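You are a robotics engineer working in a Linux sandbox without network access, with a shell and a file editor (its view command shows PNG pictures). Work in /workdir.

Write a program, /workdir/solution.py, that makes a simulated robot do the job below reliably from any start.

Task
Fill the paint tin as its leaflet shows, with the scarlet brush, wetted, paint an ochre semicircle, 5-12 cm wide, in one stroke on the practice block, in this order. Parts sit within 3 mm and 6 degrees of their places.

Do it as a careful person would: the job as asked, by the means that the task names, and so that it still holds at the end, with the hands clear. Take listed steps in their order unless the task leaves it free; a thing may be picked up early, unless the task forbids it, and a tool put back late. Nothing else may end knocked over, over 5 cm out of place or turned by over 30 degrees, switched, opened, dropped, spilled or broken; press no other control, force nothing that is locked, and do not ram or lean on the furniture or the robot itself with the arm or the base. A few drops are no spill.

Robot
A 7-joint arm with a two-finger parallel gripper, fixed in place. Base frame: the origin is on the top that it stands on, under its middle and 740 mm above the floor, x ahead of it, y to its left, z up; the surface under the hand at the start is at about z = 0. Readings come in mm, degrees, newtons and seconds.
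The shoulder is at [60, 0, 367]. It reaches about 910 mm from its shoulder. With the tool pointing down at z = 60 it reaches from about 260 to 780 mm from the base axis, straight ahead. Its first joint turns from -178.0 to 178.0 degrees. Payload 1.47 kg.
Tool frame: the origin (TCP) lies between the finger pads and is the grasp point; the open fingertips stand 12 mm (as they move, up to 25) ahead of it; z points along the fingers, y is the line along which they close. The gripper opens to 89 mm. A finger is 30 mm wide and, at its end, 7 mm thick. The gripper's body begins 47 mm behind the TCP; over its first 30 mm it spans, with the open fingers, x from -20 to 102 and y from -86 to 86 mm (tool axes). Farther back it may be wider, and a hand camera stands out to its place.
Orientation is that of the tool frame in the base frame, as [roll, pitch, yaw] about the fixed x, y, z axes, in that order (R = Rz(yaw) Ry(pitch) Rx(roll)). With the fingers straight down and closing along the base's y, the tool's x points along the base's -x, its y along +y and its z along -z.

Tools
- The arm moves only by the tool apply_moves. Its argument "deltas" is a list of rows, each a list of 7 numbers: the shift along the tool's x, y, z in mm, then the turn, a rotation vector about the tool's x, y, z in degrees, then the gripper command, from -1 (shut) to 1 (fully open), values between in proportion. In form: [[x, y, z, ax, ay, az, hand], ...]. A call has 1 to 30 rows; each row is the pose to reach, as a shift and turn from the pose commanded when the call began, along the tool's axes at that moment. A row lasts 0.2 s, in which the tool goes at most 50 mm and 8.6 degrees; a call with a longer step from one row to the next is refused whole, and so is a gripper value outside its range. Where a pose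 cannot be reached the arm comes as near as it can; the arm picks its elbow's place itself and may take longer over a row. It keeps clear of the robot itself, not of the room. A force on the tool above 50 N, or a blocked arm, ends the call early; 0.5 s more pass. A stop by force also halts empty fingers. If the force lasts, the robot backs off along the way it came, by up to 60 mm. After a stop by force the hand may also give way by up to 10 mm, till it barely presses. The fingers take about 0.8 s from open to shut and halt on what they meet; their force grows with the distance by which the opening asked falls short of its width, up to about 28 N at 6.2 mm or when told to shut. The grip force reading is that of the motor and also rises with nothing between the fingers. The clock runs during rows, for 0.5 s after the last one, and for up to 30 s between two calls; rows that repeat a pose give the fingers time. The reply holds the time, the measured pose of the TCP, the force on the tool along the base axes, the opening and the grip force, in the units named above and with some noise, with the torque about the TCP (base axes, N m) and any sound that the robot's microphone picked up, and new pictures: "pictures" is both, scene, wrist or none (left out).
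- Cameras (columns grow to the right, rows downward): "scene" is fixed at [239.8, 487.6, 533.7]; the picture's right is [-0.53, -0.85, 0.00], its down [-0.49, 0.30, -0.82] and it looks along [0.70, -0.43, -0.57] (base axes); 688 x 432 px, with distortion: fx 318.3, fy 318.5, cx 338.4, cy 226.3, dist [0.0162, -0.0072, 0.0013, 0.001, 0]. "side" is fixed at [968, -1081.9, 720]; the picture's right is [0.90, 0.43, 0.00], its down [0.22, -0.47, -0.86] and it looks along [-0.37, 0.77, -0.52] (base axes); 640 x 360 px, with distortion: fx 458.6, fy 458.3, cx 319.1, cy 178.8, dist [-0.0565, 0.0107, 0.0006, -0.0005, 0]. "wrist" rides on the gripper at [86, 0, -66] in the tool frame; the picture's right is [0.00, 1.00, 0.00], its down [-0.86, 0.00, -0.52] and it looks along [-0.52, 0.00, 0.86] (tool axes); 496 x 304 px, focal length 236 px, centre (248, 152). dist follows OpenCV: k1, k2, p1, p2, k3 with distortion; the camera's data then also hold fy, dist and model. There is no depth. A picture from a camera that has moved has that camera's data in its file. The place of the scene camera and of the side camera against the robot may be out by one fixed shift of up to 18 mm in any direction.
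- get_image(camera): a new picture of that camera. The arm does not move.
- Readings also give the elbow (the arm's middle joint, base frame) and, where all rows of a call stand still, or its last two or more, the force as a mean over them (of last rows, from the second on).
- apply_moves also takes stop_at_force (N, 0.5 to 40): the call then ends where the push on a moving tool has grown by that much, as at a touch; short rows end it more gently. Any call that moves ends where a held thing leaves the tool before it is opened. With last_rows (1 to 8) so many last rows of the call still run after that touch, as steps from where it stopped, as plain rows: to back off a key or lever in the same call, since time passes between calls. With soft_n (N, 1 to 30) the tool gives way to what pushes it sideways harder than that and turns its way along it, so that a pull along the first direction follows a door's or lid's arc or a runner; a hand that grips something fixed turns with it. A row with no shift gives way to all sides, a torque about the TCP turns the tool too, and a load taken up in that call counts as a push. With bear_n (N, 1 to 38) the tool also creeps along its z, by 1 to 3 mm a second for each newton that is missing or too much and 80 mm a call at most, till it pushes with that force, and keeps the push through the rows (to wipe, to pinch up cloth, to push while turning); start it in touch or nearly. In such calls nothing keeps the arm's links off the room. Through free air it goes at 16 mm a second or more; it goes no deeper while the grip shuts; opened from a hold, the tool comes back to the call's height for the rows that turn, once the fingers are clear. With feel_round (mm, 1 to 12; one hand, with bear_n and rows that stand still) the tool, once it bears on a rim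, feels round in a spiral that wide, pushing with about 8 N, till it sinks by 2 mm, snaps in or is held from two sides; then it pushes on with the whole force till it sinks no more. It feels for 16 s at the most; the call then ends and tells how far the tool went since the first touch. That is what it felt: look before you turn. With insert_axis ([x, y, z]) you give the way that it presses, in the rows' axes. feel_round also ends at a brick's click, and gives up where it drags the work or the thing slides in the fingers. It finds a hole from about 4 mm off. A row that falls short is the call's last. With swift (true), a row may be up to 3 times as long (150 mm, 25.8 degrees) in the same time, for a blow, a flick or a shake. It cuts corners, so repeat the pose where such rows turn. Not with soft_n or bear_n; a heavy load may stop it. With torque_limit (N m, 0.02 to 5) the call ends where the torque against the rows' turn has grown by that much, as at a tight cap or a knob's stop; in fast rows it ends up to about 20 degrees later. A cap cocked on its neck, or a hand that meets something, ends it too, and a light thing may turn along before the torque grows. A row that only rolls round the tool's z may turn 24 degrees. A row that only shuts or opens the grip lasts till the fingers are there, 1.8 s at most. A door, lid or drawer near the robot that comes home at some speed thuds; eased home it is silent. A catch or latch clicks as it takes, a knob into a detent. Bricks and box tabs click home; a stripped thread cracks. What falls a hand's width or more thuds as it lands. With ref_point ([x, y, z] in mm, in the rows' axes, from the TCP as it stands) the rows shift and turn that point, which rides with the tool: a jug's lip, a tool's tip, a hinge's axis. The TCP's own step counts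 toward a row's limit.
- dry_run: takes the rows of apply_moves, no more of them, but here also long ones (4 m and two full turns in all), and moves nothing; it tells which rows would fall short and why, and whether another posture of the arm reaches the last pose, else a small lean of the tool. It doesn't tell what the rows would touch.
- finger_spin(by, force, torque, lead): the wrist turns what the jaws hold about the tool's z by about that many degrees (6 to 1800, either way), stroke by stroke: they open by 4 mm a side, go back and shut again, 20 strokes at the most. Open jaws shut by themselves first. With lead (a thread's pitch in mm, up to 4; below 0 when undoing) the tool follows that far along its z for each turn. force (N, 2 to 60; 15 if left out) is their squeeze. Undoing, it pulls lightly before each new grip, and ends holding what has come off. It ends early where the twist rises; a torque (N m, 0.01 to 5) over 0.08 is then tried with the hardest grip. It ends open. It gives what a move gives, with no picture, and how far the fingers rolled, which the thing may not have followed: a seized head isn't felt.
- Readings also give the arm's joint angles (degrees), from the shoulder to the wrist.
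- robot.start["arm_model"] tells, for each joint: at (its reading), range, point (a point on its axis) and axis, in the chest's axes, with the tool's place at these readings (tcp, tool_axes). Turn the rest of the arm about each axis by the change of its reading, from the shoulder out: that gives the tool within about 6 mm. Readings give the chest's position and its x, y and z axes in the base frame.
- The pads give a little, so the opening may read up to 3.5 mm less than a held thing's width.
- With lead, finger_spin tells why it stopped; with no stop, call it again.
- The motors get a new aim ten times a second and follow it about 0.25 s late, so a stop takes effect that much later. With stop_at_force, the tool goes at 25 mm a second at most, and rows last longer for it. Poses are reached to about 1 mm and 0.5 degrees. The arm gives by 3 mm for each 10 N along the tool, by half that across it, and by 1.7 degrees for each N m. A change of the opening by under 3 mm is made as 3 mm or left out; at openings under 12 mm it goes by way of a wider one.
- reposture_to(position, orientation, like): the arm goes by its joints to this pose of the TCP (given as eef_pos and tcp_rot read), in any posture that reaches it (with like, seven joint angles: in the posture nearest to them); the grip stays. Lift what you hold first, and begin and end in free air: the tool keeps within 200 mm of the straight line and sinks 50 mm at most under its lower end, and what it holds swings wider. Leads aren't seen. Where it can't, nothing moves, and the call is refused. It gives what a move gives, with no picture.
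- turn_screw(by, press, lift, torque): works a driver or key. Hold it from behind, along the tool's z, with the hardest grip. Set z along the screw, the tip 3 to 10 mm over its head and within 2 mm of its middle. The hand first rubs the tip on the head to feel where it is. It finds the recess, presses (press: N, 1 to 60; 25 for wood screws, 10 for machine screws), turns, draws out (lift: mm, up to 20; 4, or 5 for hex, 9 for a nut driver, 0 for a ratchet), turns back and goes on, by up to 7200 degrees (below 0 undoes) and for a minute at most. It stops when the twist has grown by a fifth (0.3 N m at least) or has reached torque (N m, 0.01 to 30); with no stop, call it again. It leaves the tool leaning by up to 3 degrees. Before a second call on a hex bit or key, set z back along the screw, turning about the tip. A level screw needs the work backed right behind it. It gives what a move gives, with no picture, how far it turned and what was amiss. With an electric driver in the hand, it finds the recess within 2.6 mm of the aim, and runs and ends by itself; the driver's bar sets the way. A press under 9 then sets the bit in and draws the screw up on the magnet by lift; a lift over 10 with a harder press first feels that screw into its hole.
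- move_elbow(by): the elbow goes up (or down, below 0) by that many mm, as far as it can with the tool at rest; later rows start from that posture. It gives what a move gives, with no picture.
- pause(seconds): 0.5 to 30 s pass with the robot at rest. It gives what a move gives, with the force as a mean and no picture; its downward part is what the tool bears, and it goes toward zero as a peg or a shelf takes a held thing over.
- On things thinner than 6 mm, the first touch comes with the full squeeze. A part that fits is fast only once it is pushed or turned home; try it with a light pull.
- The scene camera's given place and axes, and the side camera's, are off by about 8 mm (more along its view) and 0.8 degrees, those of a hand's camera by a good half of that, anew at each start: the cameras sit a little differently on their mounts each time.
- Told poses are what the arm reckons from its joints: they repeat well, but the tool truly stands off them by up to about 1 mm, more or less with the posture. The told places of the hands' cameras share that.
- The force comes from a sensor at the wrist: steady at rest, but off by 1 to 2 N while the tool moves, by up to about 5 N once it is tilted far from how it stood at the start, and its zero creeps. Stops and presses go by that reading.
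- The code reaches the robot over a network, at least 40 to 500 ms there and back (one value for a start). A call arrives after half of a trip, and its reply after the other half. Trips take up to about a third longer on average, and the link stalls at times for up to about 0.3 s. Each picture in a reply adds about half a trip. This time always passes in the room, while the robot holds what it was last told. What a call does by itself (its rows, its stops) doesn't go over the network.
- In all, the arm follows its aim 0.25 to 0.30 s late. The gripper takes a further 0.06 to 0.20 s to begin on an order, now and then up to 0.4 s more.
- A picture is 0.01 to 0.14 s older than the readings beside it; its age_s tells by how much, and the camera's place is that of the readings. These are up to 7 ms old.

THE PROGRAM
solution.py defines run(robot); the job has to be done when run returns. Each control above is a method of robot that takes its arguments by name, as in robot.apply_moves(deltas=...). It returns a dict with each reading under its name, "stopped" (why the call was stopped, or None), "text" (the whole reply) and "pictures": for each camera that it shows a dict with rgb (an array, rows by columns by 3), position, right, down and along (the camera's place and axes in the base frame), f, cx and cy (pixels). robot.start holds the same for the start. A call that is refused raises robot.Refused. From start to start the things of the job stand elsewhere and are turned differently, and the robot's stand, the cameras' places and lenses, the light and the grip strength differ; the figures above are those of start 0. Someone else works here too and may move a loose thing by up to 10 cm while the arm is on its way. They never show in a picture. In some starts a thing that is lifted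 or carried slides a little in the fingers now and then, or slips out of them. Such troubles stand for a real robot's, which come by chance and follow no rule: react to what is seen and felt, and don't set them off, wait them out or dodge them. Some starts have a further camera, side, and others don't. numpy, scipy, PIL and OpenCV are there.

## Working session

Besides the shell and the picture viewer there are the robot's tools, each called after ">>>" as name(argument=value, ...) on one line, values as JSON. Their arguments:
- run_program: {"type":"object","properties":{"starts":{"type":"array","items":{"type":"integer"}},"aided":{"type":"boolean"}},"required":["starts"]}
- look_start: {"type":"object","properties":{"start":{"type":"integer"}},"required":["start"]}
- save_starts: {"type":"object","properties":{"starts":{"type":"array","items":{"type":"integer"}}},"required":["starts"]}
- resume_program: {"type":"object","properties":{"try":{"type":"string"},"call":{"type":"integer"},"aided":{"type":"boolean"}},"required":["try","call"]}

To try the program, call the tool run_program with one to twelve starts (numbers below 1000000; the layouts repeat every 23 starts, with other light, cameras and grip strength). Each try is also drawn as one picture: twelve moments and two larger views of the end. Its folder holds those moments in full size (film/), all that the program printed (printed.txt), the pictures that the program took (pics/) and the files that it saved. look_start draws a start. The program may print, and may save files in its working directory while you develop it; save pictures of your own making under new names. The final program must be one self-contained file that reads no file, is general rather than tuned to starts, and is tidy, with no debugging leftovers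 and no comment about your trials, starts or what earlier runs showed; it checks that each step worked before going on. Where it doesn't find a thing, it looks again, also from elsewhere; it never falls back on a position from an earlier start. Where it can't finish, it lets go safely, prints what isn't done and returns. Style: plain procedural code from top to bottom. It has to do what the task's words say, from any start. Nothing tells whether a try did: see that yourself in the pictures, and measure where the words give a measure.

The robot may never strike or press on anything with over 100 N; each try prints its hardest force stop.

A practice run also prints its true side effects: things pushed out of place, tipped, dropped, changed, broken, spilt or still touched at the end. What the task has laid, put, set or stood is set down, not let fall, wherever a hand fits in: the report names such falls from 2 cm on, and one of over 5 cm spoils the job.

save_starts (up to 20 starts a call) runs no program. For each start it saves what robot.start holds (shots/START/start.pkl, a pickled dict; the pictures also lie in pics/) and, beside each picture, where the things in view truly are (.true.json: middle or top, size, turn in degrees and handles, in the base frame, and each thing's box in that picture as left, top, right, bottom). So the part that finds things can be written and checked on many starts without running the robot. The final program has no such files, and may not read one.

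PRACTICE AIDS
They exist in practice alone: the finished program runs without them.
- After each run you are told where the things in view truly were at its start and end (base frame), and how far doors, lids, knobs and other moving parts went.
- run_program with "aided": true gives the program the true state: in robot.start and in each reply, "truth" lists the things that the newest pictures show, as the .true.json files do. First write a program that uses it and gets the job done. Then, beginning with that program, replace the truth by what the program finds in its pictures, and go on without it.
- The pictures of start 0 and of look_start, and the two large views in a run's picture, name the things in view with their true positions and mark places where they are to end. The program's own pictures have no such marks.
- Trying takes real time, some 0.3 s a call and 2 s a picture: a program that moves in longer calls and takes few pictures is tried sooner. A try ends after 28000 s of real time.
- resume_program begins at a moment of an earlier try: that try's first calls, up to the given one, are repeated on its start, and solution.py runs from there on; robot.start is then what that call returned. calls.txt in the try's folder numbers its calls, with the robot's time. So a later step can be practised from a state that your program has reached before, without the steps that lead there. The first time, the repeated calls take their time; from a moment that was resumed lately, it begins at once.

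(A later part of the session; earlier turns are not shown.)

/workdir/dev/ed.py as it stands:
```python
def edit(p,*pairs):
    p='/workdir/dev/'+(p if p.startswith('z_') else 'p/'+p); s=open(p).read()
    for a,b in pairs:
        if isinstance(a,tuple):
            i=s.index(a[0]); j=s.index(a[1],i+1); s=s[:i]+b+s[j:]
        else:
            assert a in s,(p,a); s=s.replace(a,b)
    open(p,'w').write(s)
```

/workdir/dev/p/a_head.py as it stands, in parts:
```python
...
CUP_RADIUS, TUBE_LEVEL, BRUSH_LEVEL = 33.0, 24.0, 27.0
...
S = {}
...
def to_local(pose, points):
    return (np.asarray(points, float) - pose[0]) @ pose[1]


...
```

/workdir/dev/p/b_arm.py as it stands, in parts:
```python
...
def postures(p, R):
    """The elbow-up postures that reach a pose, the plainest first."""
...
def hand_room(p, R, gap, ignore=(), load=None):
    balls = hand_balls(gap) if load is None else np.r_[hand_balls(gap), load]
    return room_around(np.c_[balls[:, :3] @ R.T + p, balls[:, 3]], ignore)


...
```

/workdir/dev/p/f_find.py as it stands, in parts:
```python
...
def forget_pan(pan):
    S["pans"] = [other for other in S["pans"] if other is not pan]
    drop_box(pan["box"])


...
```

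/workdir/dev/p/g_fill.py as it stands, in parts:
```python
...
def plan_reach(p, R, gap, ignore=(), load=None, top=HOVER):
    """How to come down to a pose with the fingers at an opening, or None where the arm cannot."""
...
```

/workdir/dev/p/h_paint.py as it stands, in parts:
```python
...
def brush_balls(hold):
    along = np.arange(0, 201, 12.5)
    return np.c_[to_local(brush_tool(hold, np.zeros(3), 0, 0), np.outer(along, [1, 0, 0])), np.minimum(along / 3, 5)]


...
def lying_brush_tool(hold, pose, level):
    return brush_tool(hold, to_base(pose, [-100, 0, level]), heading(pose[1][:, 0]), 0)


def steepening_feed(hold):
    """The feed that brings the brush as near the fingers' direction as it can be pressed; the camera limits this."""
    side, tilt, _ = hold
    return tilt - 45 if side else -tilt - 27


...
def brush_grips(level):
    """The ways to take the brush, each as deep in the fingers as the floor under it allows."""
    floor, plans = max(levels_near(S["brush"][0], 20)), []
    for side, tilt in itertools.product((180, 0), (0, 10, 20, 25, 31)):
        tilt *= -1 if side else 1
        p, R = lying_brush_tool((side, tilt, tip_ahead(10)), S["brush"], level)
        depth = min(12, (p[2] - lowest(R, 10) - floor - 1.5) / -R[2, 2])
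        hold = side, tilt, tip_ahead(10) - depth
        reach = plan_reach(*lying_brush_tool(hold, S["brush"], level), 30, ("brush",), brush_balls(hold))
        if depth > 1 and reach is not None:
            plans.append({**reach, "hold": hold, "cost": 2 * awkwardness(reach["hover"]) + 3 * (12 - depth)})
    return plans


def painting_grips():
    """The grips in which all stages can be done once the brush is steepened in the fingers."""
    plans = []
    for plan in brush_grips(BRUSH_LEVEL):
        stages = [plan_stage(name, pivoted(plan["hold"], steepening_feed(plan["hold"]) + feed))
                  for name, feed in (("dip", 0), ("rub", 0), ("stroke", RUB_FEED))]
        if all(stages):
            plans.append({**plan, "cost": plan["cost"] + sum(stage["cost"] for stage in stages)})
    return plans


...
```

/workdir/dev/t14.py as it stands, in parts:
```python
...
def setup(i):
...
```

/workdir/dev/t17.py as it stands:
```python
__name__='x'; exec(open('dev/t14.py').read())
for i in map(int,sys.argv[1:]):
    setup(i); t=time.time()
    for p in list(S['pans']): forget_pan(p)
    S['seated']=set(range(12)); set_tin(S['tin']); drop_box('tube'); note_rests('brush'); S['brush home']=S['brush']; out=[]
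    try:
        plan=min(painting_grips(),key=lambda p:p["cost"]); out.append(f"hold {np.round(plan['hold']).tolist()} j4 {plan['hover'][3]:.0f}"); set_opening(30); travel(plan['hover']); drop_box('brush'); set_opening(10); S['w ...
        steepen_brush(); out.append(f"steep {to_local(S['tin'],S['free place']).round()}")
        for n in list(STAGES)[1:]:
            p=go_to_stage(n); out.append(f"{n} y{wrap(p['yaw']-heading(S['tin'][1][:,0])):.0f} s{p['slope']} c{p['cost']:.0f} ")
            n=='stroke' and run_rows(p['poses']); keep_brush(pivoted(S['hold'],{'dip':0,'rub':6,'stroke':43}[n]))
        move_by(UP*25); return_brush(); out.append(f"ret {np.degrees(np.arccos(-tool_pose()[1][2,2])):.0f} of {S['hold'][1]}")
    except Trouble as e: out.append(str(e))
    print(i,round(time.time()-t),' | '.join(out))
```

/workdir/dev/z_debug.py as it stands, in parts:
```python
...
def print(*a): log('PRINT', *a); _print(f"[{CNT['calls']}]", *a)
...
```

```bash
cd /workdir && cat dev/t14.py | head -30; cat > dev/t25.py <<'E'
__name__='x'; exec(open('dev/t14.py').read())
for i in map(int,sys.argv[1:]):
    setup(i)
    for p in list(S['pans']): forget_pan(p)
    print(i,'robot',to_local(S['tin'],np.zeros(3)).round(),'brush',to_local(S['tin'],S['brush'][0]).round(),'cup',to_local(S['tin'],S['cup'][0]).round(), S['boxes']['cup'][2:])
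    for t in (10,15,20,25,31,36):
        p,R=lying_brush_tool((180,-t,13.2),S['brush'],BRUSH_LEVEL); qs=postures(p,R)
        print('  ',t,[round(hand_room(p,R,30,[k for k in S['boxes'] if k!=n]),1) for n in ('cup','block','mat')],[q.round().tolist() for q in qs], plan_reach(p,R,30,('brush',),brush_balls((180,-t,13.2))) is not None)
E
python3 dev/t25.py 18 1 0; cat dev/p/d_survey.py
```

```text
exec(open('dev/off.py').read()); exec(open('dev/fake.py').read())
# planning with true poses
def setup(i):
    T,tin=fake(i); r=S['robot']; begin(r); set_tin(tin); room_obstacles(); keep_above(CLUTTER_TOP)
    S['mat']=(to_base(tin,[0,75,0]),tin[1]); S['mat half']=np.array([400,160.]); box_between('mat',S['mat'],[-400,-160,0],[400,160,12],.5); leaflet_box(tin,-220,220,266)
    for n,xy in (('block',(205,-10)),('cup',(150,140)),('tube',(-200,150)),('brush',(275,90))): set_thing(n,(to_base(tin,[*xy,0]),tin[1]))
    for k,n in enumerate(NAMES):
        t=T[n+' whole pan']; R=about_z(t['yaw']); c=np.array(t['centre'],float); l=to_local(tin,c)
        if t['tilt'] in (90,180): R=R@about_y(t['tilt']); c[2]=round(c[2]-4)//12*12+(9.5 if t['tilt']==90 else 5.5)
        elif t['tilt']: R=turn(tin[1][:,0],t['tilt']*(1 if l[1]<0 else -1))@R; c[2]=np.abs(R[2])@PAN
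        else: c[2]=t['foot_top_z'][0]+5.5
        note_pan((c,R),k)
    return T
if __name__=='__main__':
  for i in map(int,sys.argv[1:]):
    setup(i); out=[]; t=time.time()
    for k in range(12):
        pan=pan_for(k); plan=direct_plan(k,pan) or turning_plan(pan)
        if plan is None: out.append(f'{k}:NONE'); forget_pan(pan); continue
        try:
            set_opening(plan['gap']); travel(plan['hover']); forget_pan(pan); S['load']=plan['load']; S['width']=0; set_opening(pan_width(plan['grip'][0]))
            if 'side' in plan: carry_to(plan_seating(k,plan['side'],S['load'])); S['way out']=None; S['load']=None
            else:
                pl=set_aside(plan['laying tilt']); out.append(f"{k}:t{tilt_of(pan['pose']):.0f} g{np.round(plan['grip']).astype(int).tolist()} l{plan['laying tilt']:.0f} c{plan['cost']:.0f}")
        except Trouble as e: out.append(f'{k}:{e}'); S['load']=None
        S['seated'].add(k); set_tin(S['tin'])
    print(i,round(time.time()-t),S['robot'].calls,' | '.join(out))
18 robot [-505. -238.    0.] brush [275.  90.   0.] cup [150. 140.   0.] (array([33., 33., 31.]), 3)
   10 [21.9, 13.6, 2.2] [] False
   15 [13.9, 13.3, 2.1] [] False
   20 [5.8, 13.0, 2.0] [[27.0, 85.0, -3.0, 32.0, -9.0, 45.0, -147.0]] True
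   25 [-2.0, 12.7, 2.1] [[29.0, 77.0, -5.0, 49.0, -13.0, 33.0, -142.0]] False
   31 [-8.9, 12.3, 2.3] [[31.0, 74.0, -9.0, 58.0, -19.0, 22.0, -133.0]] False
   36 [-10.0, 11.9, 2.6] [[34.0, 73.0, -13.0, 63.0, -25.0, 15.0, -124.0]] False
1 robot [-490. -230.    0.] brush [275.  90.   0.] cup [150. 140.   0.] (array([33., 33., 31.]), 3)
   10 [21.9, 13.6, 2.2] [] False
   15 [13.9, 13.3, 2.1] [] False
   20 [5.8, 13.0, 2.0] [[28.0, 75.0, -3.0, 51.0, -10.0, 37.0, -145.0]] True
   25 [-2.0, 12.7, 2.1] [[30.0, 72.0, -6.0, 60.0, -14.0, 27.0, -140.0]] False
   31 [-8.9, 12.3, 2.3] [[32.0, 70.0, -10.0, 67.0, -20.0, 18.0, -131.0]] False
   36 [-10.0, 11.9, 2.6] [[36.0, 69.0, -16.0, 71.0, -24.0, 11.0, -123.0]] False
0 robot [-460. -249.    0.] brush [275.  90.   0.] cup [150. 140.   0.] (array([33., 33., 31.]), 3)
   10 [21.9, 13.6, 2.2] [[-20.0, 79.0, -1.0, 40.0, -4.0, 52.0, -153.0]] True
   15 [13.9, 13.3, 2.1] [[-19.0, 72.0, -2.0, 55.0, -7.0, 40.0, -150.0]] True
   20 [5.8, 13.0, 2.0] [[-18.0, 69.0, -4.0, 64.0, -10.0, 30.0, -146.0]] True
   25 [-2.0, 12.7, 2.1] [[-16.0, 66.0, -7.0, 70.0, -14.0, 22.0, -140.0]] False
   31 [-8.9, 12.3, 2.3] [[-12.0, 65.0, -12.0, 76.0, -19.0, 13.0, -132.0]] False
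   36 [-10.0, 11.9, 2.6] [[-6.0, 66.0, -20.0, 80.0, -19.0, 5.0, -126.0]] False
# ---------------------------------------------------------------- the bench

def bench_grid(z, pitch):
    return level_grid(S["tin"], BENCH_LOW, BENCH_HIGH, z, pitch)


def clear_sight(view, points):
    """Where a picture shows the points, steeply enough from above."""
    line = points - view["pose"][0]
    steep = np.linalg.norm(line[..., :2], axis=-1) < -1.15 * line[..., 2]
    return seen_at(view, points)[1] & steep & ~stand_hides(view["pose"][0], points, 2)


def survey(height, slant=None):
    """Pictures from above that together show the bench within the arm's reach."""
    cells = bench_grid(10, 10)
    wanted = (np.linalg.norm(cells - S["shoulder"] * [1, 1, 0], axis=2) < 900) & ~stand_hides(cells + 900 * UP, cells, 15)
    views = []
    for _ in range(16):
        density = cv2.GaussianBlur(wanted.astype(np.float32), (0, 0), 6, borderType=cv2.BORDER_CONSTANT) * wanted
        if density.max() < 0.05:
            break
        target = cells.reshape(-1, 3)[density.argmax()]
        wanted &= np.linalg.norm(cells - target, axis=2) > 40
        try:
            views.append(look_at(target, height, slant))
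        except Trouble:
            continue
        wanted &= cv2.erode(clear_sight(views[-1], cells).astype(np.uint8), np.ones((5, 5), np.uint8)) == 0
    return views


def draw_block(x, y):
    """The block's border, leaving out the middle that gets painted."""
    return painted(x, [(within(x, y, (0, 0), BLOCK + 14), MAT_GREY), (within(x, y, (0, 0), BLOCK), 235),
                       (within(x, y, (0, 0), BLOCK - 11), np.nan)])


def draw_cup(x, y):
    off = np.abs(np.hypot(x, y) - CUP_RADIUS + 1.7)
    return painted(x, [(off < 7, (90, 98, 95)), (off < 1.7, (165, 178, 170))])


def draw_tube(x, y):
    return painted(x, [(within(x, y, (0, 0), (58, 5)) | within(x, y, (0, 0), (28, 11)), (90, 98, 95)),
                       (within(x, y, (0, 0), (50.5, 4)), (200, 195, 190)),
                       (within(np.abs(x), y, (BAND + 1, 0), (1.9, 4.5)), (55, 52, 52))])


def draw_brush(x, y):
    """The brush about its middle, with the tip towards -x."""
    body = np.abs(y) < np.interp(x, [-100, -90, -83, -54, -25, 0, 100], [0.3, 3.3, 2.5, 3.6, 5.1, 5, 2.2], 0, 0)
    return painted(x, [(within(x, y, (0, 0), (107, 7)), (95, 100, 97)), (body, (85, 65, 58)),
                       (body & (x > -83), (185, 183, 178)), (body & (x > -54), (160, 38, 48))])


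# For each thing: its drawing, the drawing's radius and height, after what turn it looks the same, the
# least score that counts as found, and the half size of the box that holds it.
THINGS = {"block": (draw_block, 128, PAPER_TOP, 180, 0.7, (*BLOCK, PAPER_TOP / 2)),
          "cup": (draw_cup, 40, CUP_TOP, 1, 0.35, (CUP_RADIUS, CUP_RADIUS, CUP_TOP / 2)),
          "tube": (draw_tube, 60, TUBE_LEVEL, 180, 0.45, (51, 5, 14.5)),
          "brush": (draw_brush, 108, BRUSH_LEVEL, 360, 0.55, (101, 5.5, 16.5))}


def set_thing(name, pose):
    S[name] = pose
    half = THINGS[name][5]
    add_box(name, (pose[0] * [1, 1, 0] + UP * half[2], pose[1]), half, 3 if name == "cup" else 0.5)


def note_rests(name):
    places, half = RESTS[name]
    for x in places:
        add_box(f"rest {x}", (to_base(S[name], [x, 0, half[2]]), S[name][1]), half, 0.5)


def refine_thing(name, views, pose, z=None, stages=((8, 1.0, 1.0), (1.5, 0.5, 0.4))):
    draw, radius, level, period = THINGS[name][:4]
    for reach, pitch, step in stages:
        yaws = step * np.arange(-2, 3) if period > 1 else [0]
        score, pose = best_matches(views, draw, radius, z or level, pose, reach, pitch, yaws)[0]
    return score, pose


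def locate_thing(name, views, frame, reach):
    """A thing's pose within reach of a frame's origin, or None."""
    draw, radius, level, period, needed = THINGS[name][:5]
    found = best_matches(views, draw, radius, level, frame, reach, 2.5, np.arange(0, period, 4), 2,
                         lambda points: taken(points, name))
    found = [refine_thing(name, views, pose, stages=[(5, 1.0, 1.0)]) for _, pose in found]
    score, pose = max(found, key=lambda match: match[0])
    return pose if score > needed else None


def find_again(name, distance):
    """Look for a thing where it was, and failing that all over the bench: the picture from close by."""
    for _ in range(2):
        view = look_at(S[name][0] + UP * THINGS[name][2], distance)
        pose = locate_thing(name, [view], S[name], 20)
        if pose is not None:
            set_thing(name, pose)
            return view
        pose = locate_thing(name, survey(300), (S["tin"][0] * [1, 1, 0], S["tin"][1]), 450)
        if pose is not None:
            set_thing(name, pose)
    raise Trouble(f"the {name} was not found")


def on_tin(points, margin=0.0):
    x, y, _ = np.moveaxis(to_local(S["tin"], points), -1, 0)
    return within(x, y, (0, 63), (82 + margin, 126 + margin))


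def white_balance(views):
    """How the camera shows white, from the chart in the lid, as factors near 1."""
    paper = to_base(S["tin"], grid_points(SWATCHES[WHITE, 0] + np.arange(-4, 5, 2),
                                          SWATCHES[WHITE, 1] + np.arange(-10, 11, 2), (CHART_TOP,)))
    whites = [np.median(rgb, axis=0) for view in views for rgb, visible in [seen_at(view, paper)] if visible.all()]
    white = min(whites, key=max, default=np.ones(3))
    return (white / white.mean()).astype(np.float32)


def warmth(rgb):
    rgb = rgb / S["white"]
    return (rgb[..., 0] - rgb[..., 2]) / (rgb.sum(axis=-1) + 30)


def find_mat(views):
    """Measure the mat that the tin lies on, and the leaflet that leans behind it."""
    points = bench_grid(MAT_TOP, 1.5)
    rgb, known = from_above(views, points)
    grey = np.median(warmth(rgb[known & on_tin(points, 25) & ~on_tin(points, 8)]))
    plain = known & (warmth(rgb) < grey + 0.05) & (rgb[..., 0] < 215) | on_tin(points)
    plain = cv2.morphologyEx(plain.astype(np.uint8), cv2.MORPH_CLOSE, np.ones((3, 3), np.uint8))
    plain = cv2.morphologyEx(plain, cv2.MORPH_OPEN, np.ones((31, 31), np.uint8))
    labels = cv2.connectedComponents(plain)[1]
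    spots = to_local(S["tin"], points[labels == np.median(labels[on_tin(points)])])[:, :2]
    centre, _, yaw = cv2.minAreaRect(spots.astype(np.float32))
    yaw = wrap(yaw, 90)
    spots = (spots - centre) @ about_z(yaw)[:2, :2]
    S["mat"] = to_base(S["tin"], [*centre, 0]) * [1, 1, 0], S["tin"][1] @ about_z(yaw)
    S["mat half"] = half = np.abs(spots).max(axis=0) + 0.7
    box_between("mat", S["mat"], [*-half, 0], [*half, MAT_TOP], 0.5)

    points = level_grid(S["mat"], (-half[0], half[1] + 12), (half[0], half[1] + 100), 0, 1.5)
    rgb, known = from_above(views, points)
    wood = np.median(warmth(rgb[:6][known[:6]]))
    paper = (known & (warmth(rgb) < 0.55 * wood)).astype(np.uint8)
    paper = cv2.morphologyEx(cv2.medianBlur(paper, 3), cv2.MORPH_OPEN, np.ones((3, 41), np.uint8))
    rows = np.nonzero(paper.sum(axis=1) > 120)[0]
    if len(rows):
        foot = to_local(S["mat"], points[rows[0]])
        run = foot[paper[rows[0]:rows[0] + 12].any(axis=0), 0]
        leaflet_box(S["mat"], min(run.min(), run.max() - 430) - 8, max(run.max(), run.min() + 430) + 8, foot[0, 1] - 1)


def leaflet_box(frame, left, right, foot):
    box_between("leaflet", (to_base(frame, [0, foot, 0]), frame[1] @ about_x(-LEAFLET_LEAN)),
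                [left, 0, 0], [right, 120, 330], 2)


def room_obstacles():
    """Keep off the leaflet, the wall and its shelf behind the lid, and above the things not yet located."""
    leaflet_box(S["tin"], -280, 280, 255)
    box_between("wall", S["tin"], [-2000, 490, 0], [2000, 600, 2000], 10)
    box_between("shelf", S["tin"], [-2000, 165, 670], [2000, 600, 900], 5)
    keep_above(CUP_TOP + 5)


def keep_above(height):
    box_between("clutter", S["tin"], [-700, -400, 0], [700, 400, height])


def on_mat(point, margin=0.0):
    return bool(np.all(np.abs(to_local(S["mat"], point)[:2]) < S["mat half"] + margin))


def taken(points, but=None):
    """Where the tin and the other things that are known stand."""
    covered = on_tin(points, 4)
    for name, extra in (("block", 3), ("cup", 8), ("tube", 7), ("brush", 9), ("leaflet", 7)):
        if name in S["boxes"] and name != but:
            centre, axes, half, _ = S["boxes"][name]
            covered |= np.all(np.abs(to_local((centre, axes), points)) < half + [3, extra, 60], axis=-1)
    return covered


def peaks_of(strength, points, least):
    strength = cv2.GaussianBlur(strength, (0, 0), 4.5)
    peaks = (strength == cv2.dilate(strength, np.ones((25, 25), np.uint8))) & (strength > least)
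    return list(points[peaks][np.argsort(-strength[peaks])])


def loose_spots(views):
    """Places where something of a pan's size stands out from the bench, the clearest first."""
    points = bench_grid(14, 1.5)
    free = ~taken(points)
    total, weights = np.zeros(free.shape), np.full(free.shape, 1e-6)
    for view in views:
        clear = clear_sight(view, points) & free
        if clear.any():
            rgb = filled(seen_at(view, points)[0], clear)
            change = contrasts(rgb - cv2.medianBlur(rgb.astype(np.uint8), 37))
            change[..., 0] *= np.where(change[..., 0] > 0, 1.0, 0.4)
            weight = clear * np.exp(-(np.linalg.norm((points - view["pose"][0])[..., :2], axis=2) / 130) ** 2)
            total += weight * np.minimum(np.linalg.norm(change, axis=2), 70)
            weights += weight
    return peaks_of(total / weights, points, 17)


def new_spots(before, view):
    """Places where something has come to lie since an earlier picture from the same posture."""
    points = bench_grid(18, 1.5)
    clear = clear_sight(view, points) & clear_sight(before, points)
    for i in S["seated"]:
        clear &= ~within(*np.moveaxis(to_local(S["tin"], points)[..., :2], -1, 0), WELLS[i], PAN + 7)
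    change = np.linalg.norm(contrasts(seen_at(view, points)[0] - seen_at(before, points)[0]), axis=2)
    standing = np.reshape(loose_spots([view]), (-1, 3))
    return [spot for spot in peaks_of(np.minimum(change, 70) * clear, points, 14)
            if taken(spot) or np.any(np.linalg.norm(standing - spot, axis=1) < 18)]
```

```bash
cd /workdir && cat dev/p/f_find.py dev/p/e_pan.py
```

```text
# ---------------------------------------------------------------- finding pans

def colour_number(rgb):
    """Which of the leaflet's colours a paint has."""
    red, green, blue = rgb = rgb / S["white"]
    chroma, hue = np.ptp(rgb), heading([red - (green + blue) / 2, 0.866 * (green - blue)])
    if chroma < 22 or (chroma < 45 and rgb.min() > 150):
        return WHITE if rgb.max() > 145 else BLACK
    if chroma < 75 and rgb.max() < 190 and -10 < hue < 40:
        return UMBER
    return int(np.abs(wrap(HUES - hue)).argmin())


def colour_of(views, pose):
    rgb = paint_colour(views, pose)
    return None if rgb is None else colour_number(rgb)


def levels_near(place, reach):
    """The heights of the surfaces within reach of a place."""
    levels = set()
    for point in place + grid_points((-reach, 0, reach), (-reach, 0, reach), (0,)) @ S["mat"][1].T:
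        if on_tin(point):
            levels |= {CHART_TOP} if to_local(S["tin"], point)[1] > 62 else {WELL_FLOOR, TRAY_TOP}
        elif np.all(np.abs(to_local(S["block"], point)[:2]) < BLOCK):
            levels.add(PAPER_TOP)
        else:
            levels.add(MAT_TOP if on_mat(point) else 0.0)
    return sorted(levels)


def well_pose(i):
    return to_base(S["tin"], [*WELLS[i], WELL_FLOOR + PAN[2]]), S["tin"][1]


def near_known_pan(place, distance):
    known = [pan["pose"][0] for pan in S["pans"]] + [well_pose(i)[0] for i in S["seated"]]
    return any(np.linalg.norm((centre - place)[:2]) < distance for centre in known)


def note_pan(pose, colour):
    pan = {"pose": pose, "colour": colour, "box": f"pan {next(S['numbers'])}"}
    S["pans"].append(pan)
    add_box(pan["box"], pose, PAN, 1.0)
    return pan


def forget_pan(pan):
    S["pans"] = [other for other in S["pans"] if other is not pan]
    drop_box(pan["box"])


def lettering_shades(view, pose):
    """How much darker the middle of a pan's long side is than its ends, in the upper and in the lower band."""
    side = np.sign((view["pose"][0] - pose[0]) @ pose[1][:, 0]) * PAN[0]
    shades = [[seen_at(view, to_base(pose, grid_points((side,), run, z + np.arange(-1, 1.1, 0.5))))[0].min(axis=1).mean()
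               for run in (np.arange(-6, 6.1, 0.5), (-12, -11.5, -11, 11, 11.5, 12))]
              for z in (LETTERING, -LETTERING)]
    return [1 - middle / ends for middle, ends in shades]


def is_upright(pose):
    """Tell the white pan from one that lies upside down, by where the lettering on its side is."""
    across = pose[1][:, 0] * np.sign(pose[1][:, 0] @ (pose[0] - S["shoulder"]))
    upper, lower = lettering_shades(look_at(pose[0], 150, 1.5 * across - UP), pose)
    return lower < 0.5 * upper


def fit_any_way(views, place, levels):
    """The best of the flat and the leaning fits, as (score, pose); a pan is taken to be right side up."""
    score, pose, _ = max((any_pan(views, place, 11, levels) for _ in range(2)), key=lambda fit: fit[0])
    if tilt_of(pose) > 135:
        pose = pose[0], pose[1] @ about_y(180)
    flat = flat_pan(views, pose[0], 3.2, levels)
    return flat[:2] if tilt_of(pose) < 9 or flat[0] > 0.95 * score else (score, pose)


def examine(place):
    """Look closely at a place and note the pan that lies there, if there is one."""
    levels, outward = levels_near(place, 26), heading(place - S["shoulder"])
    place = np.array([place[0], place[1], max(levels) + PAN[2]])
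    slants = [about_z(outward + aside) @ [0.6, 0, -1] for aside in (0, 120, 240)]
    views = [look_at(place, 165, slants[0])]
    score, pose, _ = flat_pan(views, place, 11, levels)
    if score < 100 or len(levels) > 1:
        if score < 34 and any_pan(views, place, 11, levels)[0] < 34:
            return None
        views += [look_at(place, 165, slant) for slant in slants[1:]]
        score, pose = fit_any_way(views, place, levels)
    if score < 38 or near_known_pan(pose[0], 10):
        return None
    colour = colour_of(views, pose)
    if colour == WHITE and tilt_of(pose) < 1 and not is_upright(pose):
        pose, colour = (pose[0], pose[1] @ about_y(180)), None
    return note_pan(pose, colour)


def examine_spots(spots, enough):
    """Examine likely places in turn until enough() holds."""
    for spot in spots:
        if enough():
            break
        if not near_known_pan(spot, 20):
            try:
                examine(spot)
            except Trouble as trouble:
                print(f"A place could not be examined: {trouble}")
    return enough()


def pan_for(i):
    """The loose pan of a colour, or else one whose colour is in doubt, or None."""
    colours = [pan["colour"] for pan in S["pans"]] + list(S["seated"])
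    wanted = [pan for pan in S["pans"] if pan["colour"] == i]
    doubtful = [pan for pan in S["pans"] if pan["colour"] is None or colours.count(pan["colour"]) > 1]
    return (wanted[::-1] + sorted(doubtful, key=lambda pan: -tilt_of(pan["pose"])) + [None])[0]


def search_for_pans(enough):
    """Go over the bench again, from where the hand is outwards, until enough() holds."""
    here = tool_pose()[0]
    for before in sorted(S["survey"], key=lambda view: np.linalg.norm(on_level(view, view["centre"], 0) - here)):
        travel(before["posture"])
        if examine_spots(new_spots(before, look())[:5], enough):
            return
    if not examine_spots(loose_spots(survey(240, S["tin"][1] @ [0, 0.35, -1]))[:30], enough):
        raise Trouble("a pan was not found")


def check_pan(pan, view):
    """Measure a pan again from just above it; a pan that is no longer there is forgotten."""
    centre, R = pan["pose"]
    foot = centre - UP * (np.abs(R[2]) @ PAN)
    if tilt_of(pan["pose"]) < 1:
        score, pose, _ = flat_pan([view], centre, 4.8, [foot[2]])
        pose = pose[0], pose[1] @ about_z(180 * (pose[1][:, 0] @ R[:, 0] < 0))
        same = colour_of([view], pose) in (pan["colour"], WHITE, None)
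    else:
        score, seen, _ = search_pan([view], foot[None], R[None], np.array([1, 1, 0.3, 2, 2, 2]), [(1, 80, 0.6)] * 4)
        pose, same = pan["pose"], np.linalg.norm(seen[0] - centre) < 4
    if score < 34 or not same:
        forget_pan(pan)
        examine(centre)
        raise Trouble("the pan is no longer as it was")
    pan["pose"] = pose
    add_box(pan["box"], pose, PAN, 1.0)


# ---------------------------------------------------------------- seeing pans

def pan_edges():
    """Short pieces of the edges that show on a pan: (middle, step, normal, other normal, kind, weight).

    A pan's frame has x across, y along and z out of the paint. A piece borders the face with the first
    normal, which lies to the left of its step. The kinds are 0 for the box's own edges, 1 for the
    lettering on the long sides, and 2 for the paint and the stripe of its colour.
    """
    x, y, z = np.eye(3)
    patches = [(z * PAN[2], z, x * PAINT[0], y * PAINT[1], 2, -1.0)]
    for side in (1, -1):
        patches += [(side * z * PAN[2], side * z, x * PAN[0], y * PAN[1], 0, 1.0),
                    (side * y * PAN[1], side * y, x * PAN[0], z * PAN[2], 0, 1.0),
                    (side * x * PAN[0], side * x, y * PAN[1], z * PAN[2], 0, 1.0),
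                    (side * x * PAN[0] + z * LETTERING, side * x, y * 9, z * 1.2, 1, -0.35),
                    (side * x * PAN[0] + z * STRIPE, side * x, y * 12.5, z * 1.2, 2, -0.7)]
    pieces = []
    for centre, normal, first, second, kind, weight in patches:
        for across, along in ((first, second), (second, first)):
            count = int(round(np.linalg.norm(along) / 2.8))
            for side, k in itertools.product((1, -1), range(count)):
                outward = unit(across) * side
                if kind or np.abs(normal).argmax() > np.abs(outward).argmax():
                    pieces.append((centre + side * across + along * ((2 * k + 1) / count - 1),
                                   np.cross(normal, outward) * 2 * np.linalg.norm(along) / count,
                                   normal, outward * (kind == 0), kind, weight))
    return [np.array(column, np.float32) for column in zip(*pieces)]


def slopes(view, blur):
    """How the picture's whiteness changes from pixel to pixel; nothing changes where it is hidden."""
    if blur not in view.setdefault("slopes", {}):
        rgb = view["rgb"] / S["white"]
        white = cv2.GaussianBlur(np.sqrt(np.maximum(1.3 * rgb.min(axis=2) - 0.3 * rgb.max(axis=2), 0) + 15), (0, 0), blur)
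        rise = np.dstack(np.gradient(white)[::-1]) * (1 - view["hidden"][..., None]) * (0.9 + 0.9 * blur)
        view["slopes"][blur] = rise.astype(np.float32)
    return view["slopes"][blur]


def pan_scores(views, centres, turns, blur):
    """For many poses, how well the outline, the lettering and the coloured parts show in the pictures."""
    middle, step, normal, other, kind, weight = S["edges"]
    scores = np.zeros((len(centres), 3), np.float32)
    lit = [np.clip(0.45 + 0.55 * turns[:, 2].astype(np.float32) @ n.T, 0.35, 1) for n in (normal, other)]
    lit[0] = np.where(kind == 0, lit[0], weight)
    for view in views:
        axes = (view["pose"][1].T @ turns).astype(np.float32)
        x, y, z = np.moveaxis(axes @ middle.T + to_local(view["pose"], centres).astype(np.float32)[..., None], 1, 0)
        dx, dy, dz = np.moveaxis(axes @ step.T, 1, 0)
        u, v = x / z, y / z
        du, dv = dx - u * dz, dy - v * dz
        length = np.hypot(du, dv) + 1e-6
        near, far = (np.clip(-4 * (nx * u + ny * v + nz) - 0.2, 0, 1)
                     for n in (normal, other) for nx, ny, nz in [np.moveaxis(axes @ n.T, 1, 0)])
        rise = sample(slopes(view, blur), np.stack([u, v], axis=-1) * view["focal"] + view["centre"])
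        seen = np.tanh((rise[..., 0] * dv - rise[..., 1] * du) / length / EDGE_CONTRAST)
        expected = near * lit[0] - far * lit[1]
        crease = near * far * np.maximum(0.6 - np.abs(expected), 0)
        evidence = (expected * seen + crease * np.abs(seen) - 0.25 * (np.abs(expected) + crease)) * length
        scores += evidence @ (kind[:, None] == np.arange(3)).astype(np.float32)
    return scores / len(views)


def resting_centres(places, turns):
    """Pan centres for places (x, y, height of the lowest corner)."""
    return places + UP * (np.abs(turns[:, 2]) @ PAN)[:, None]


def search_pan(views, places, turns, play, rounds):
    """Improve many guesses by chance steps, keeping fewer each round: the best (score, pose, parts).

    play is the size of the first steps in x, y and height, and in turn about the base's x, y and z.
    """
    scale = float(np.mean([view["focal"][0] / np.linalg.norm(view["pose"][0] - places[0]) for view in views]))
    families = len(places)
    for kept, children, share in rounds:
        blur = round(max(0.6, 1.3 * scale * share), 1)
        parts = np.concatenate([pan_scores(views, resting_centres(places[k:k + 2000], turns[k:k + 2000]),
                                           turns[k:k + 2000], blur) for k in range(0, len(places), 2000)])
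        scores = (parts[:, 0] + parts[:, 1] + np.maximum(parts[:, 2], 0)).reshape(families, -1)
        best = np.argsort(-scores.max(axis=1))[:kept]
        best = best * scores.shape[1] + scores[best].argmax(axis=1)
        result = float(scores.max()), (resting_centres(places[best], turns[best])[0], turns[best[0]]), parts[best[0]]
        steps = S["chance"].normal(size=(len(best), children, 6)) * play * share
        steps[:, 0] = 0
        places = (places[best, None] + steps[..., :3]).reshape(-1, 3)
        turns = Rotation.from_rotvec(steps[..., 3:].reshape(-1, 3), degrees=True).as_matrix() @ np.repeat(
            turns[best], children, axis=0)
        families = len(best)
    return result


def flat_pan(views, place, reach, levels):
    """The best fit of a pan that lies flat with its paint up."""
    spread = np.arange(-reach, reach + 0.1, 1.6)
    guesses = grid_points(spread, spread, levels, np.arange(0, 180, 10))
    turns = Rotation.from_euler("z", guesses[:, 3:], degrees=True).as_matrix()
    return search_pan(views, guesses[:, :3] + place * [1, 1, 0], turns, np.array([1, 1, 0, 0, 0, 5]),
                      [(30, 20, 1), (10, 30, 0.5), (4, 40, 0.25), (2, 40, 0.12), (1, 1, 0.1)])


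def any_pan(views, place, reach, levels):
    """The best fit of a pan that lies or leans in any way."""
    chance, count = S["chance"], 14000
    roll = chance.choice([0, 90, 180], count, p=[0.6, 0.25, 0.15])
    pitch = 90 * (chance.random(count) < 0.04)
    lean = chance.uniform(12, 48, count) * (chance.random(count) < np.where(roll == 0, 0.9, 0.4))
    towards, yaw = chance.uniform(0, 360, (2, count))
    turns = (Rotation.from_euler("ZXZ", np.c_[towards, lean, yaw], degrees=True)
             * Rotation.from_euler("XY", np.c_[pitch, roll], degrees=True)).as_matrix()
    places = np.c_[place[:2] + chance.normal(size=(count, 2)) * reach / 2, chance.choice(levels, count)]
    return search_pan(views, places, turns, np.array([1.1, 1.1, 0.8, 6, 6, 5]),
                      [(250, 14, 1), (120, 16, 0.9), (50, 24, 0.7), (20, 40, 0.5), (10, 60, 0.35), (5, 80, 0.25),
                       (2, 120, 0.15), (1, 150, 0.1), (1, 1, 0.1)])


def tilt_of(pose):
    return float(np.degrees(np.arccos(np.clip(pose[1][2, 2], -1, 1))))


def paint_colour(views, pose):
    """The paint's colour in the pictures that show it, or None."""
    spots = to_base(pose, grid_points(np.linspace(-5, 5, 4), np.linspace(-10, 10, 6), (PAN[2],)))
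    colours = [np.median(rgb, axis=0) for view in views for rgb, visible in [seen_at(view, spots)]
               if visible.all() and unit(view["pose"][0] - pose[0]) @ pose[1][:, 2] > 0.35]
    return min(colours, key=min, default=None)
```

```bash
cd /workdir && python3 - <<'E'
exec(open('/workdir/dev/ed.py').read())
edit('h_paint.py',('-tilt - 27','-tilt - 24'),('(0, 10, 20, 25, 31)','(0, 10, 19, 22, 26, 31)'),
('''            plans.append({**plan, "cost": plan["cost"] + sum(stage["cost"] for stage in stages)})''',
'''            cost = plan["cost"] + sum(stage["cost"] for stage in stages) + 100 * (plan["hold"][0] == 0)
            plans.append({**plan, "cost": cost})'''))
E
python3 dev/t17.py 18 1 0; awk -F'[][ ]' '$2>=176 && $2<=312' runs/020_start18/log.txt | grep -v "down err.*[0-9]\] $" | cut -c1-170 | head -90
```

```text
18 13 hold [180.0, -22.0, 13.0] j4 46 | steep [ 100. -145.    0.] | dip y-180 s50 c1  | rub y-140 s40 c0  | stroke y-80 s40 c8  | ret 22 of -4
1 18 hold [180.0, -22.0, 13.0] j4 58 | steep [ 100. -145.    0.] | dip y-80 s50 c2  | rub y-20 s40 c1  | stroke y-80 s40 c8  | ret 16 of -4
0 24 hold [180.0, -19.0, 13.0] j4 65 | steep [ 100. -145.    0.] | dip y-15 s50 c2  | rub y-15 s40 c1  | stroke y-95 s40 c7  | ret 10 of -4
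[184 t379] examine [-368.2  -21.    18.2] v60 (1, 0, 88) | yellow ochre w d[-1.5 -1.4  0.5] tilt 0 yaw -92.0
[184 t379] check_pan TROUBLE the pan is no longer as it was
[184 t379] PRINT Trying again: the pan is no longer as it was
[186 t383] turning 1 0 ([0.0, -40.0, 0.0, -12.0, 2.7], -40.0, np.float64(44.0), np.float64(8.0), array([ 79.,  25.,  -1., 134.,  -7.,  60.,  -5.]))
[195 t399] examine [-367.9  -20.1   18.2] v64 (1, 0, 88) | yellow ochre w d[-1.6 -1.8  0.5] tilt 0 yaw -92.0
[195 t399] check_pan TROUBLE the pan is no longer as it was
[195 t399] PRINT Trying again: the pan is no longer as it was
[197 t402] turning 1 0 ([0.0, -40.0, 0.0, -12.0, 2.7], -40.0, np.float64(44.0), np.float64(8.0), array([ 78.,  26.,  -1., 134.,  -7.,  60.,  -4.]))
[200 t410] check_pan 1 v65 85.8 | yellow ochre w d[-1.  -3.   0.5] tilt 0 yaw -92.0
[204 t418] took 29.9 21.8
[207 t427]   down err(tool) [-5.4 -0.5 -7.1] rot [-0.2 -0.   0.1] stopped
[207 t427] touch 0.91 [0.0, 0.6, -0.2] 29.9
[209 t430] aside [-239.1   13.4   12.7]
[212 t436] examine [-239.1   13.4   12.7] v66 (1, 0, 42) | yellow ochre w d[-1.8 -0.9  0.5] tilt 0 yaw -138.0
[215 t443] check_pan 1 v67 41.6 | yellow ochre w d[-1.8 -1.3  0.5] tilt 0 yaw -138.0
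[219 t450] took 29.9 21.4
[221 t455] tin True [506.8 238.1  -0.6] -0.23 v68
[223 t461]   down err(tool) [  0.    0.4 -10.1] rot [0.  0.  0.2] stopped
[223 t461] touch 6.08 [-0.1, -0.1, -0.2] 29.9
[226 t466]   down err(tool) [-0.3  0.2 -5.8] rot [ 0.  -0.  -0.3] stopped
[226 t466] touch 1.78 [0.2, 0.2, -0.1] 29.9
[229 t470] tin True [506.9 238.3  -0.8] -0.22 v69
[229 t470] sits 1 True [ 0.3  0.  -0. ] | yellow ochre w d[-2.4 -0.4  1.3] tilt 0 yaw 0.0
[232 t477] check_pan 2 v70 54.7 | orange whole p d[-1.3 -0.7  0.5] tilt 0 yaw 55.0
[236 t484] took 29.9 22.1
[238 t489] tin True [506.9 238.2  -0.9] -0.17 v71
[240 t496]   down err(tool) [ 0.4  0.2 -4.5] rot [-0.3 -0.1 -0.4] stopped
[240 t496] touch 0.51 [0.0, -0.2, 0.2] 29.9
[243 t500] tin True [506.7 238.2  -0.5] -0.17 v72
[243 t500] sits 2 True [0.6 0.2 0. ] | orange whole p d[-1.9 -0.3  1. ] tilt 0 yaw -180.0
[243 t500] turning 3 92 ([180.0, -40.0, 0.0, 8.0, 3.8], -10.0, np.float64(44.0), np.float64(10.5), array([-16.,  49.,  -4., 147., -74., -58., -17.]))
[249 t512] check_pan 3 v73 85.6 | rose whole pan d[-2.1  0.2  0.5] tilt 90 yaw 65.0
[251 t516]   down err(tool) [0.3 0.6 0.7] rot [ 0.  -0.2  0. ] 
[253 t520] took 29.9 21.5
[260 t536]   down err(tool) [ -2.8   0.  -17.3] rot [0.  0.1 0. ] stopped
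[260 t536] touch 9.55 [-0.3, 0.2, 0.2] 29.9
[262 t539] aside [ -58.9 -144.7    0.5]
[268 t556] examine [ -58.9 -144.7    0.5] v76 (None, 92, -177) | rose whole pan d[-1.7 -0.2  0.3] tilt 90 yaw 34.0
[273 t564] check_pan 3 v77 65.3 | cadmium red wh d[-1.  -1.5  0.5] tilt 0 yaw 65.0
[277 t572] took 29.9 22.7
[280 t577] tin True [506.1 238.3  -0.9] -0.06 v78
[282 t584]   down err(tool) [ 0.  -0.  -6.6] rot [-0.   0.  -0.2] stopped
[282 t584] touch 2.6 [0.6, 0.1, 0.0] 29.9
[285 t588]   down err(tool) [ -0.4  -0.  -11.3] rot [ 0.  -0.4  0.1] stopped
[285 t588] touch 7.3 [-2.3, -0.5, 1.4] 29.9
[288 t593]   down err(tool) [ 0.9  0.3 -6.7] rot [-0.   0.1  0. ] stopped
[288 t593] touch 2.7 [1.3, 0.2, 0.4] 29.9
[291 t597]   down err(tool) [  0.1  -0.4 -10.8] rot [-0.   0.1  0. ] stopped
[291 t597] touch 6.8 [-0.2, 0.1, 0.1] 29.9
[294 t601]   down err(tool) [  0.3   0.8 -10.8] rot [0. 0. 0.] stopped
[294 t601] touch 6.8 [0.0, -0.3, -0.1] 29.9
[295 t602] PRINT Trying again: it did not go into its place
[300 t614]   down err(tool) [ 0.   0.3 -9.5] rot [-0.1  0.2  0.1] stopped
[300 t614] touch 1.5 [0.4, 0.3, 0.2] 29.9
[302 t617] aside [-138.7   55.3   12.9]
[304 t622] examine [-138.7   55.3   12.9] v79 (3, 0, 45) | cadmium red wh d[-1.8 -0.7  0.5] tilt 0 yaw 45.0
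[307 t629] check_pan 3 v80 44.8 | cadmium red wh d[-1.5 -1.   0.5] tilt 0 yaw 45.0
[311 t637] took 29.9 21.8
```

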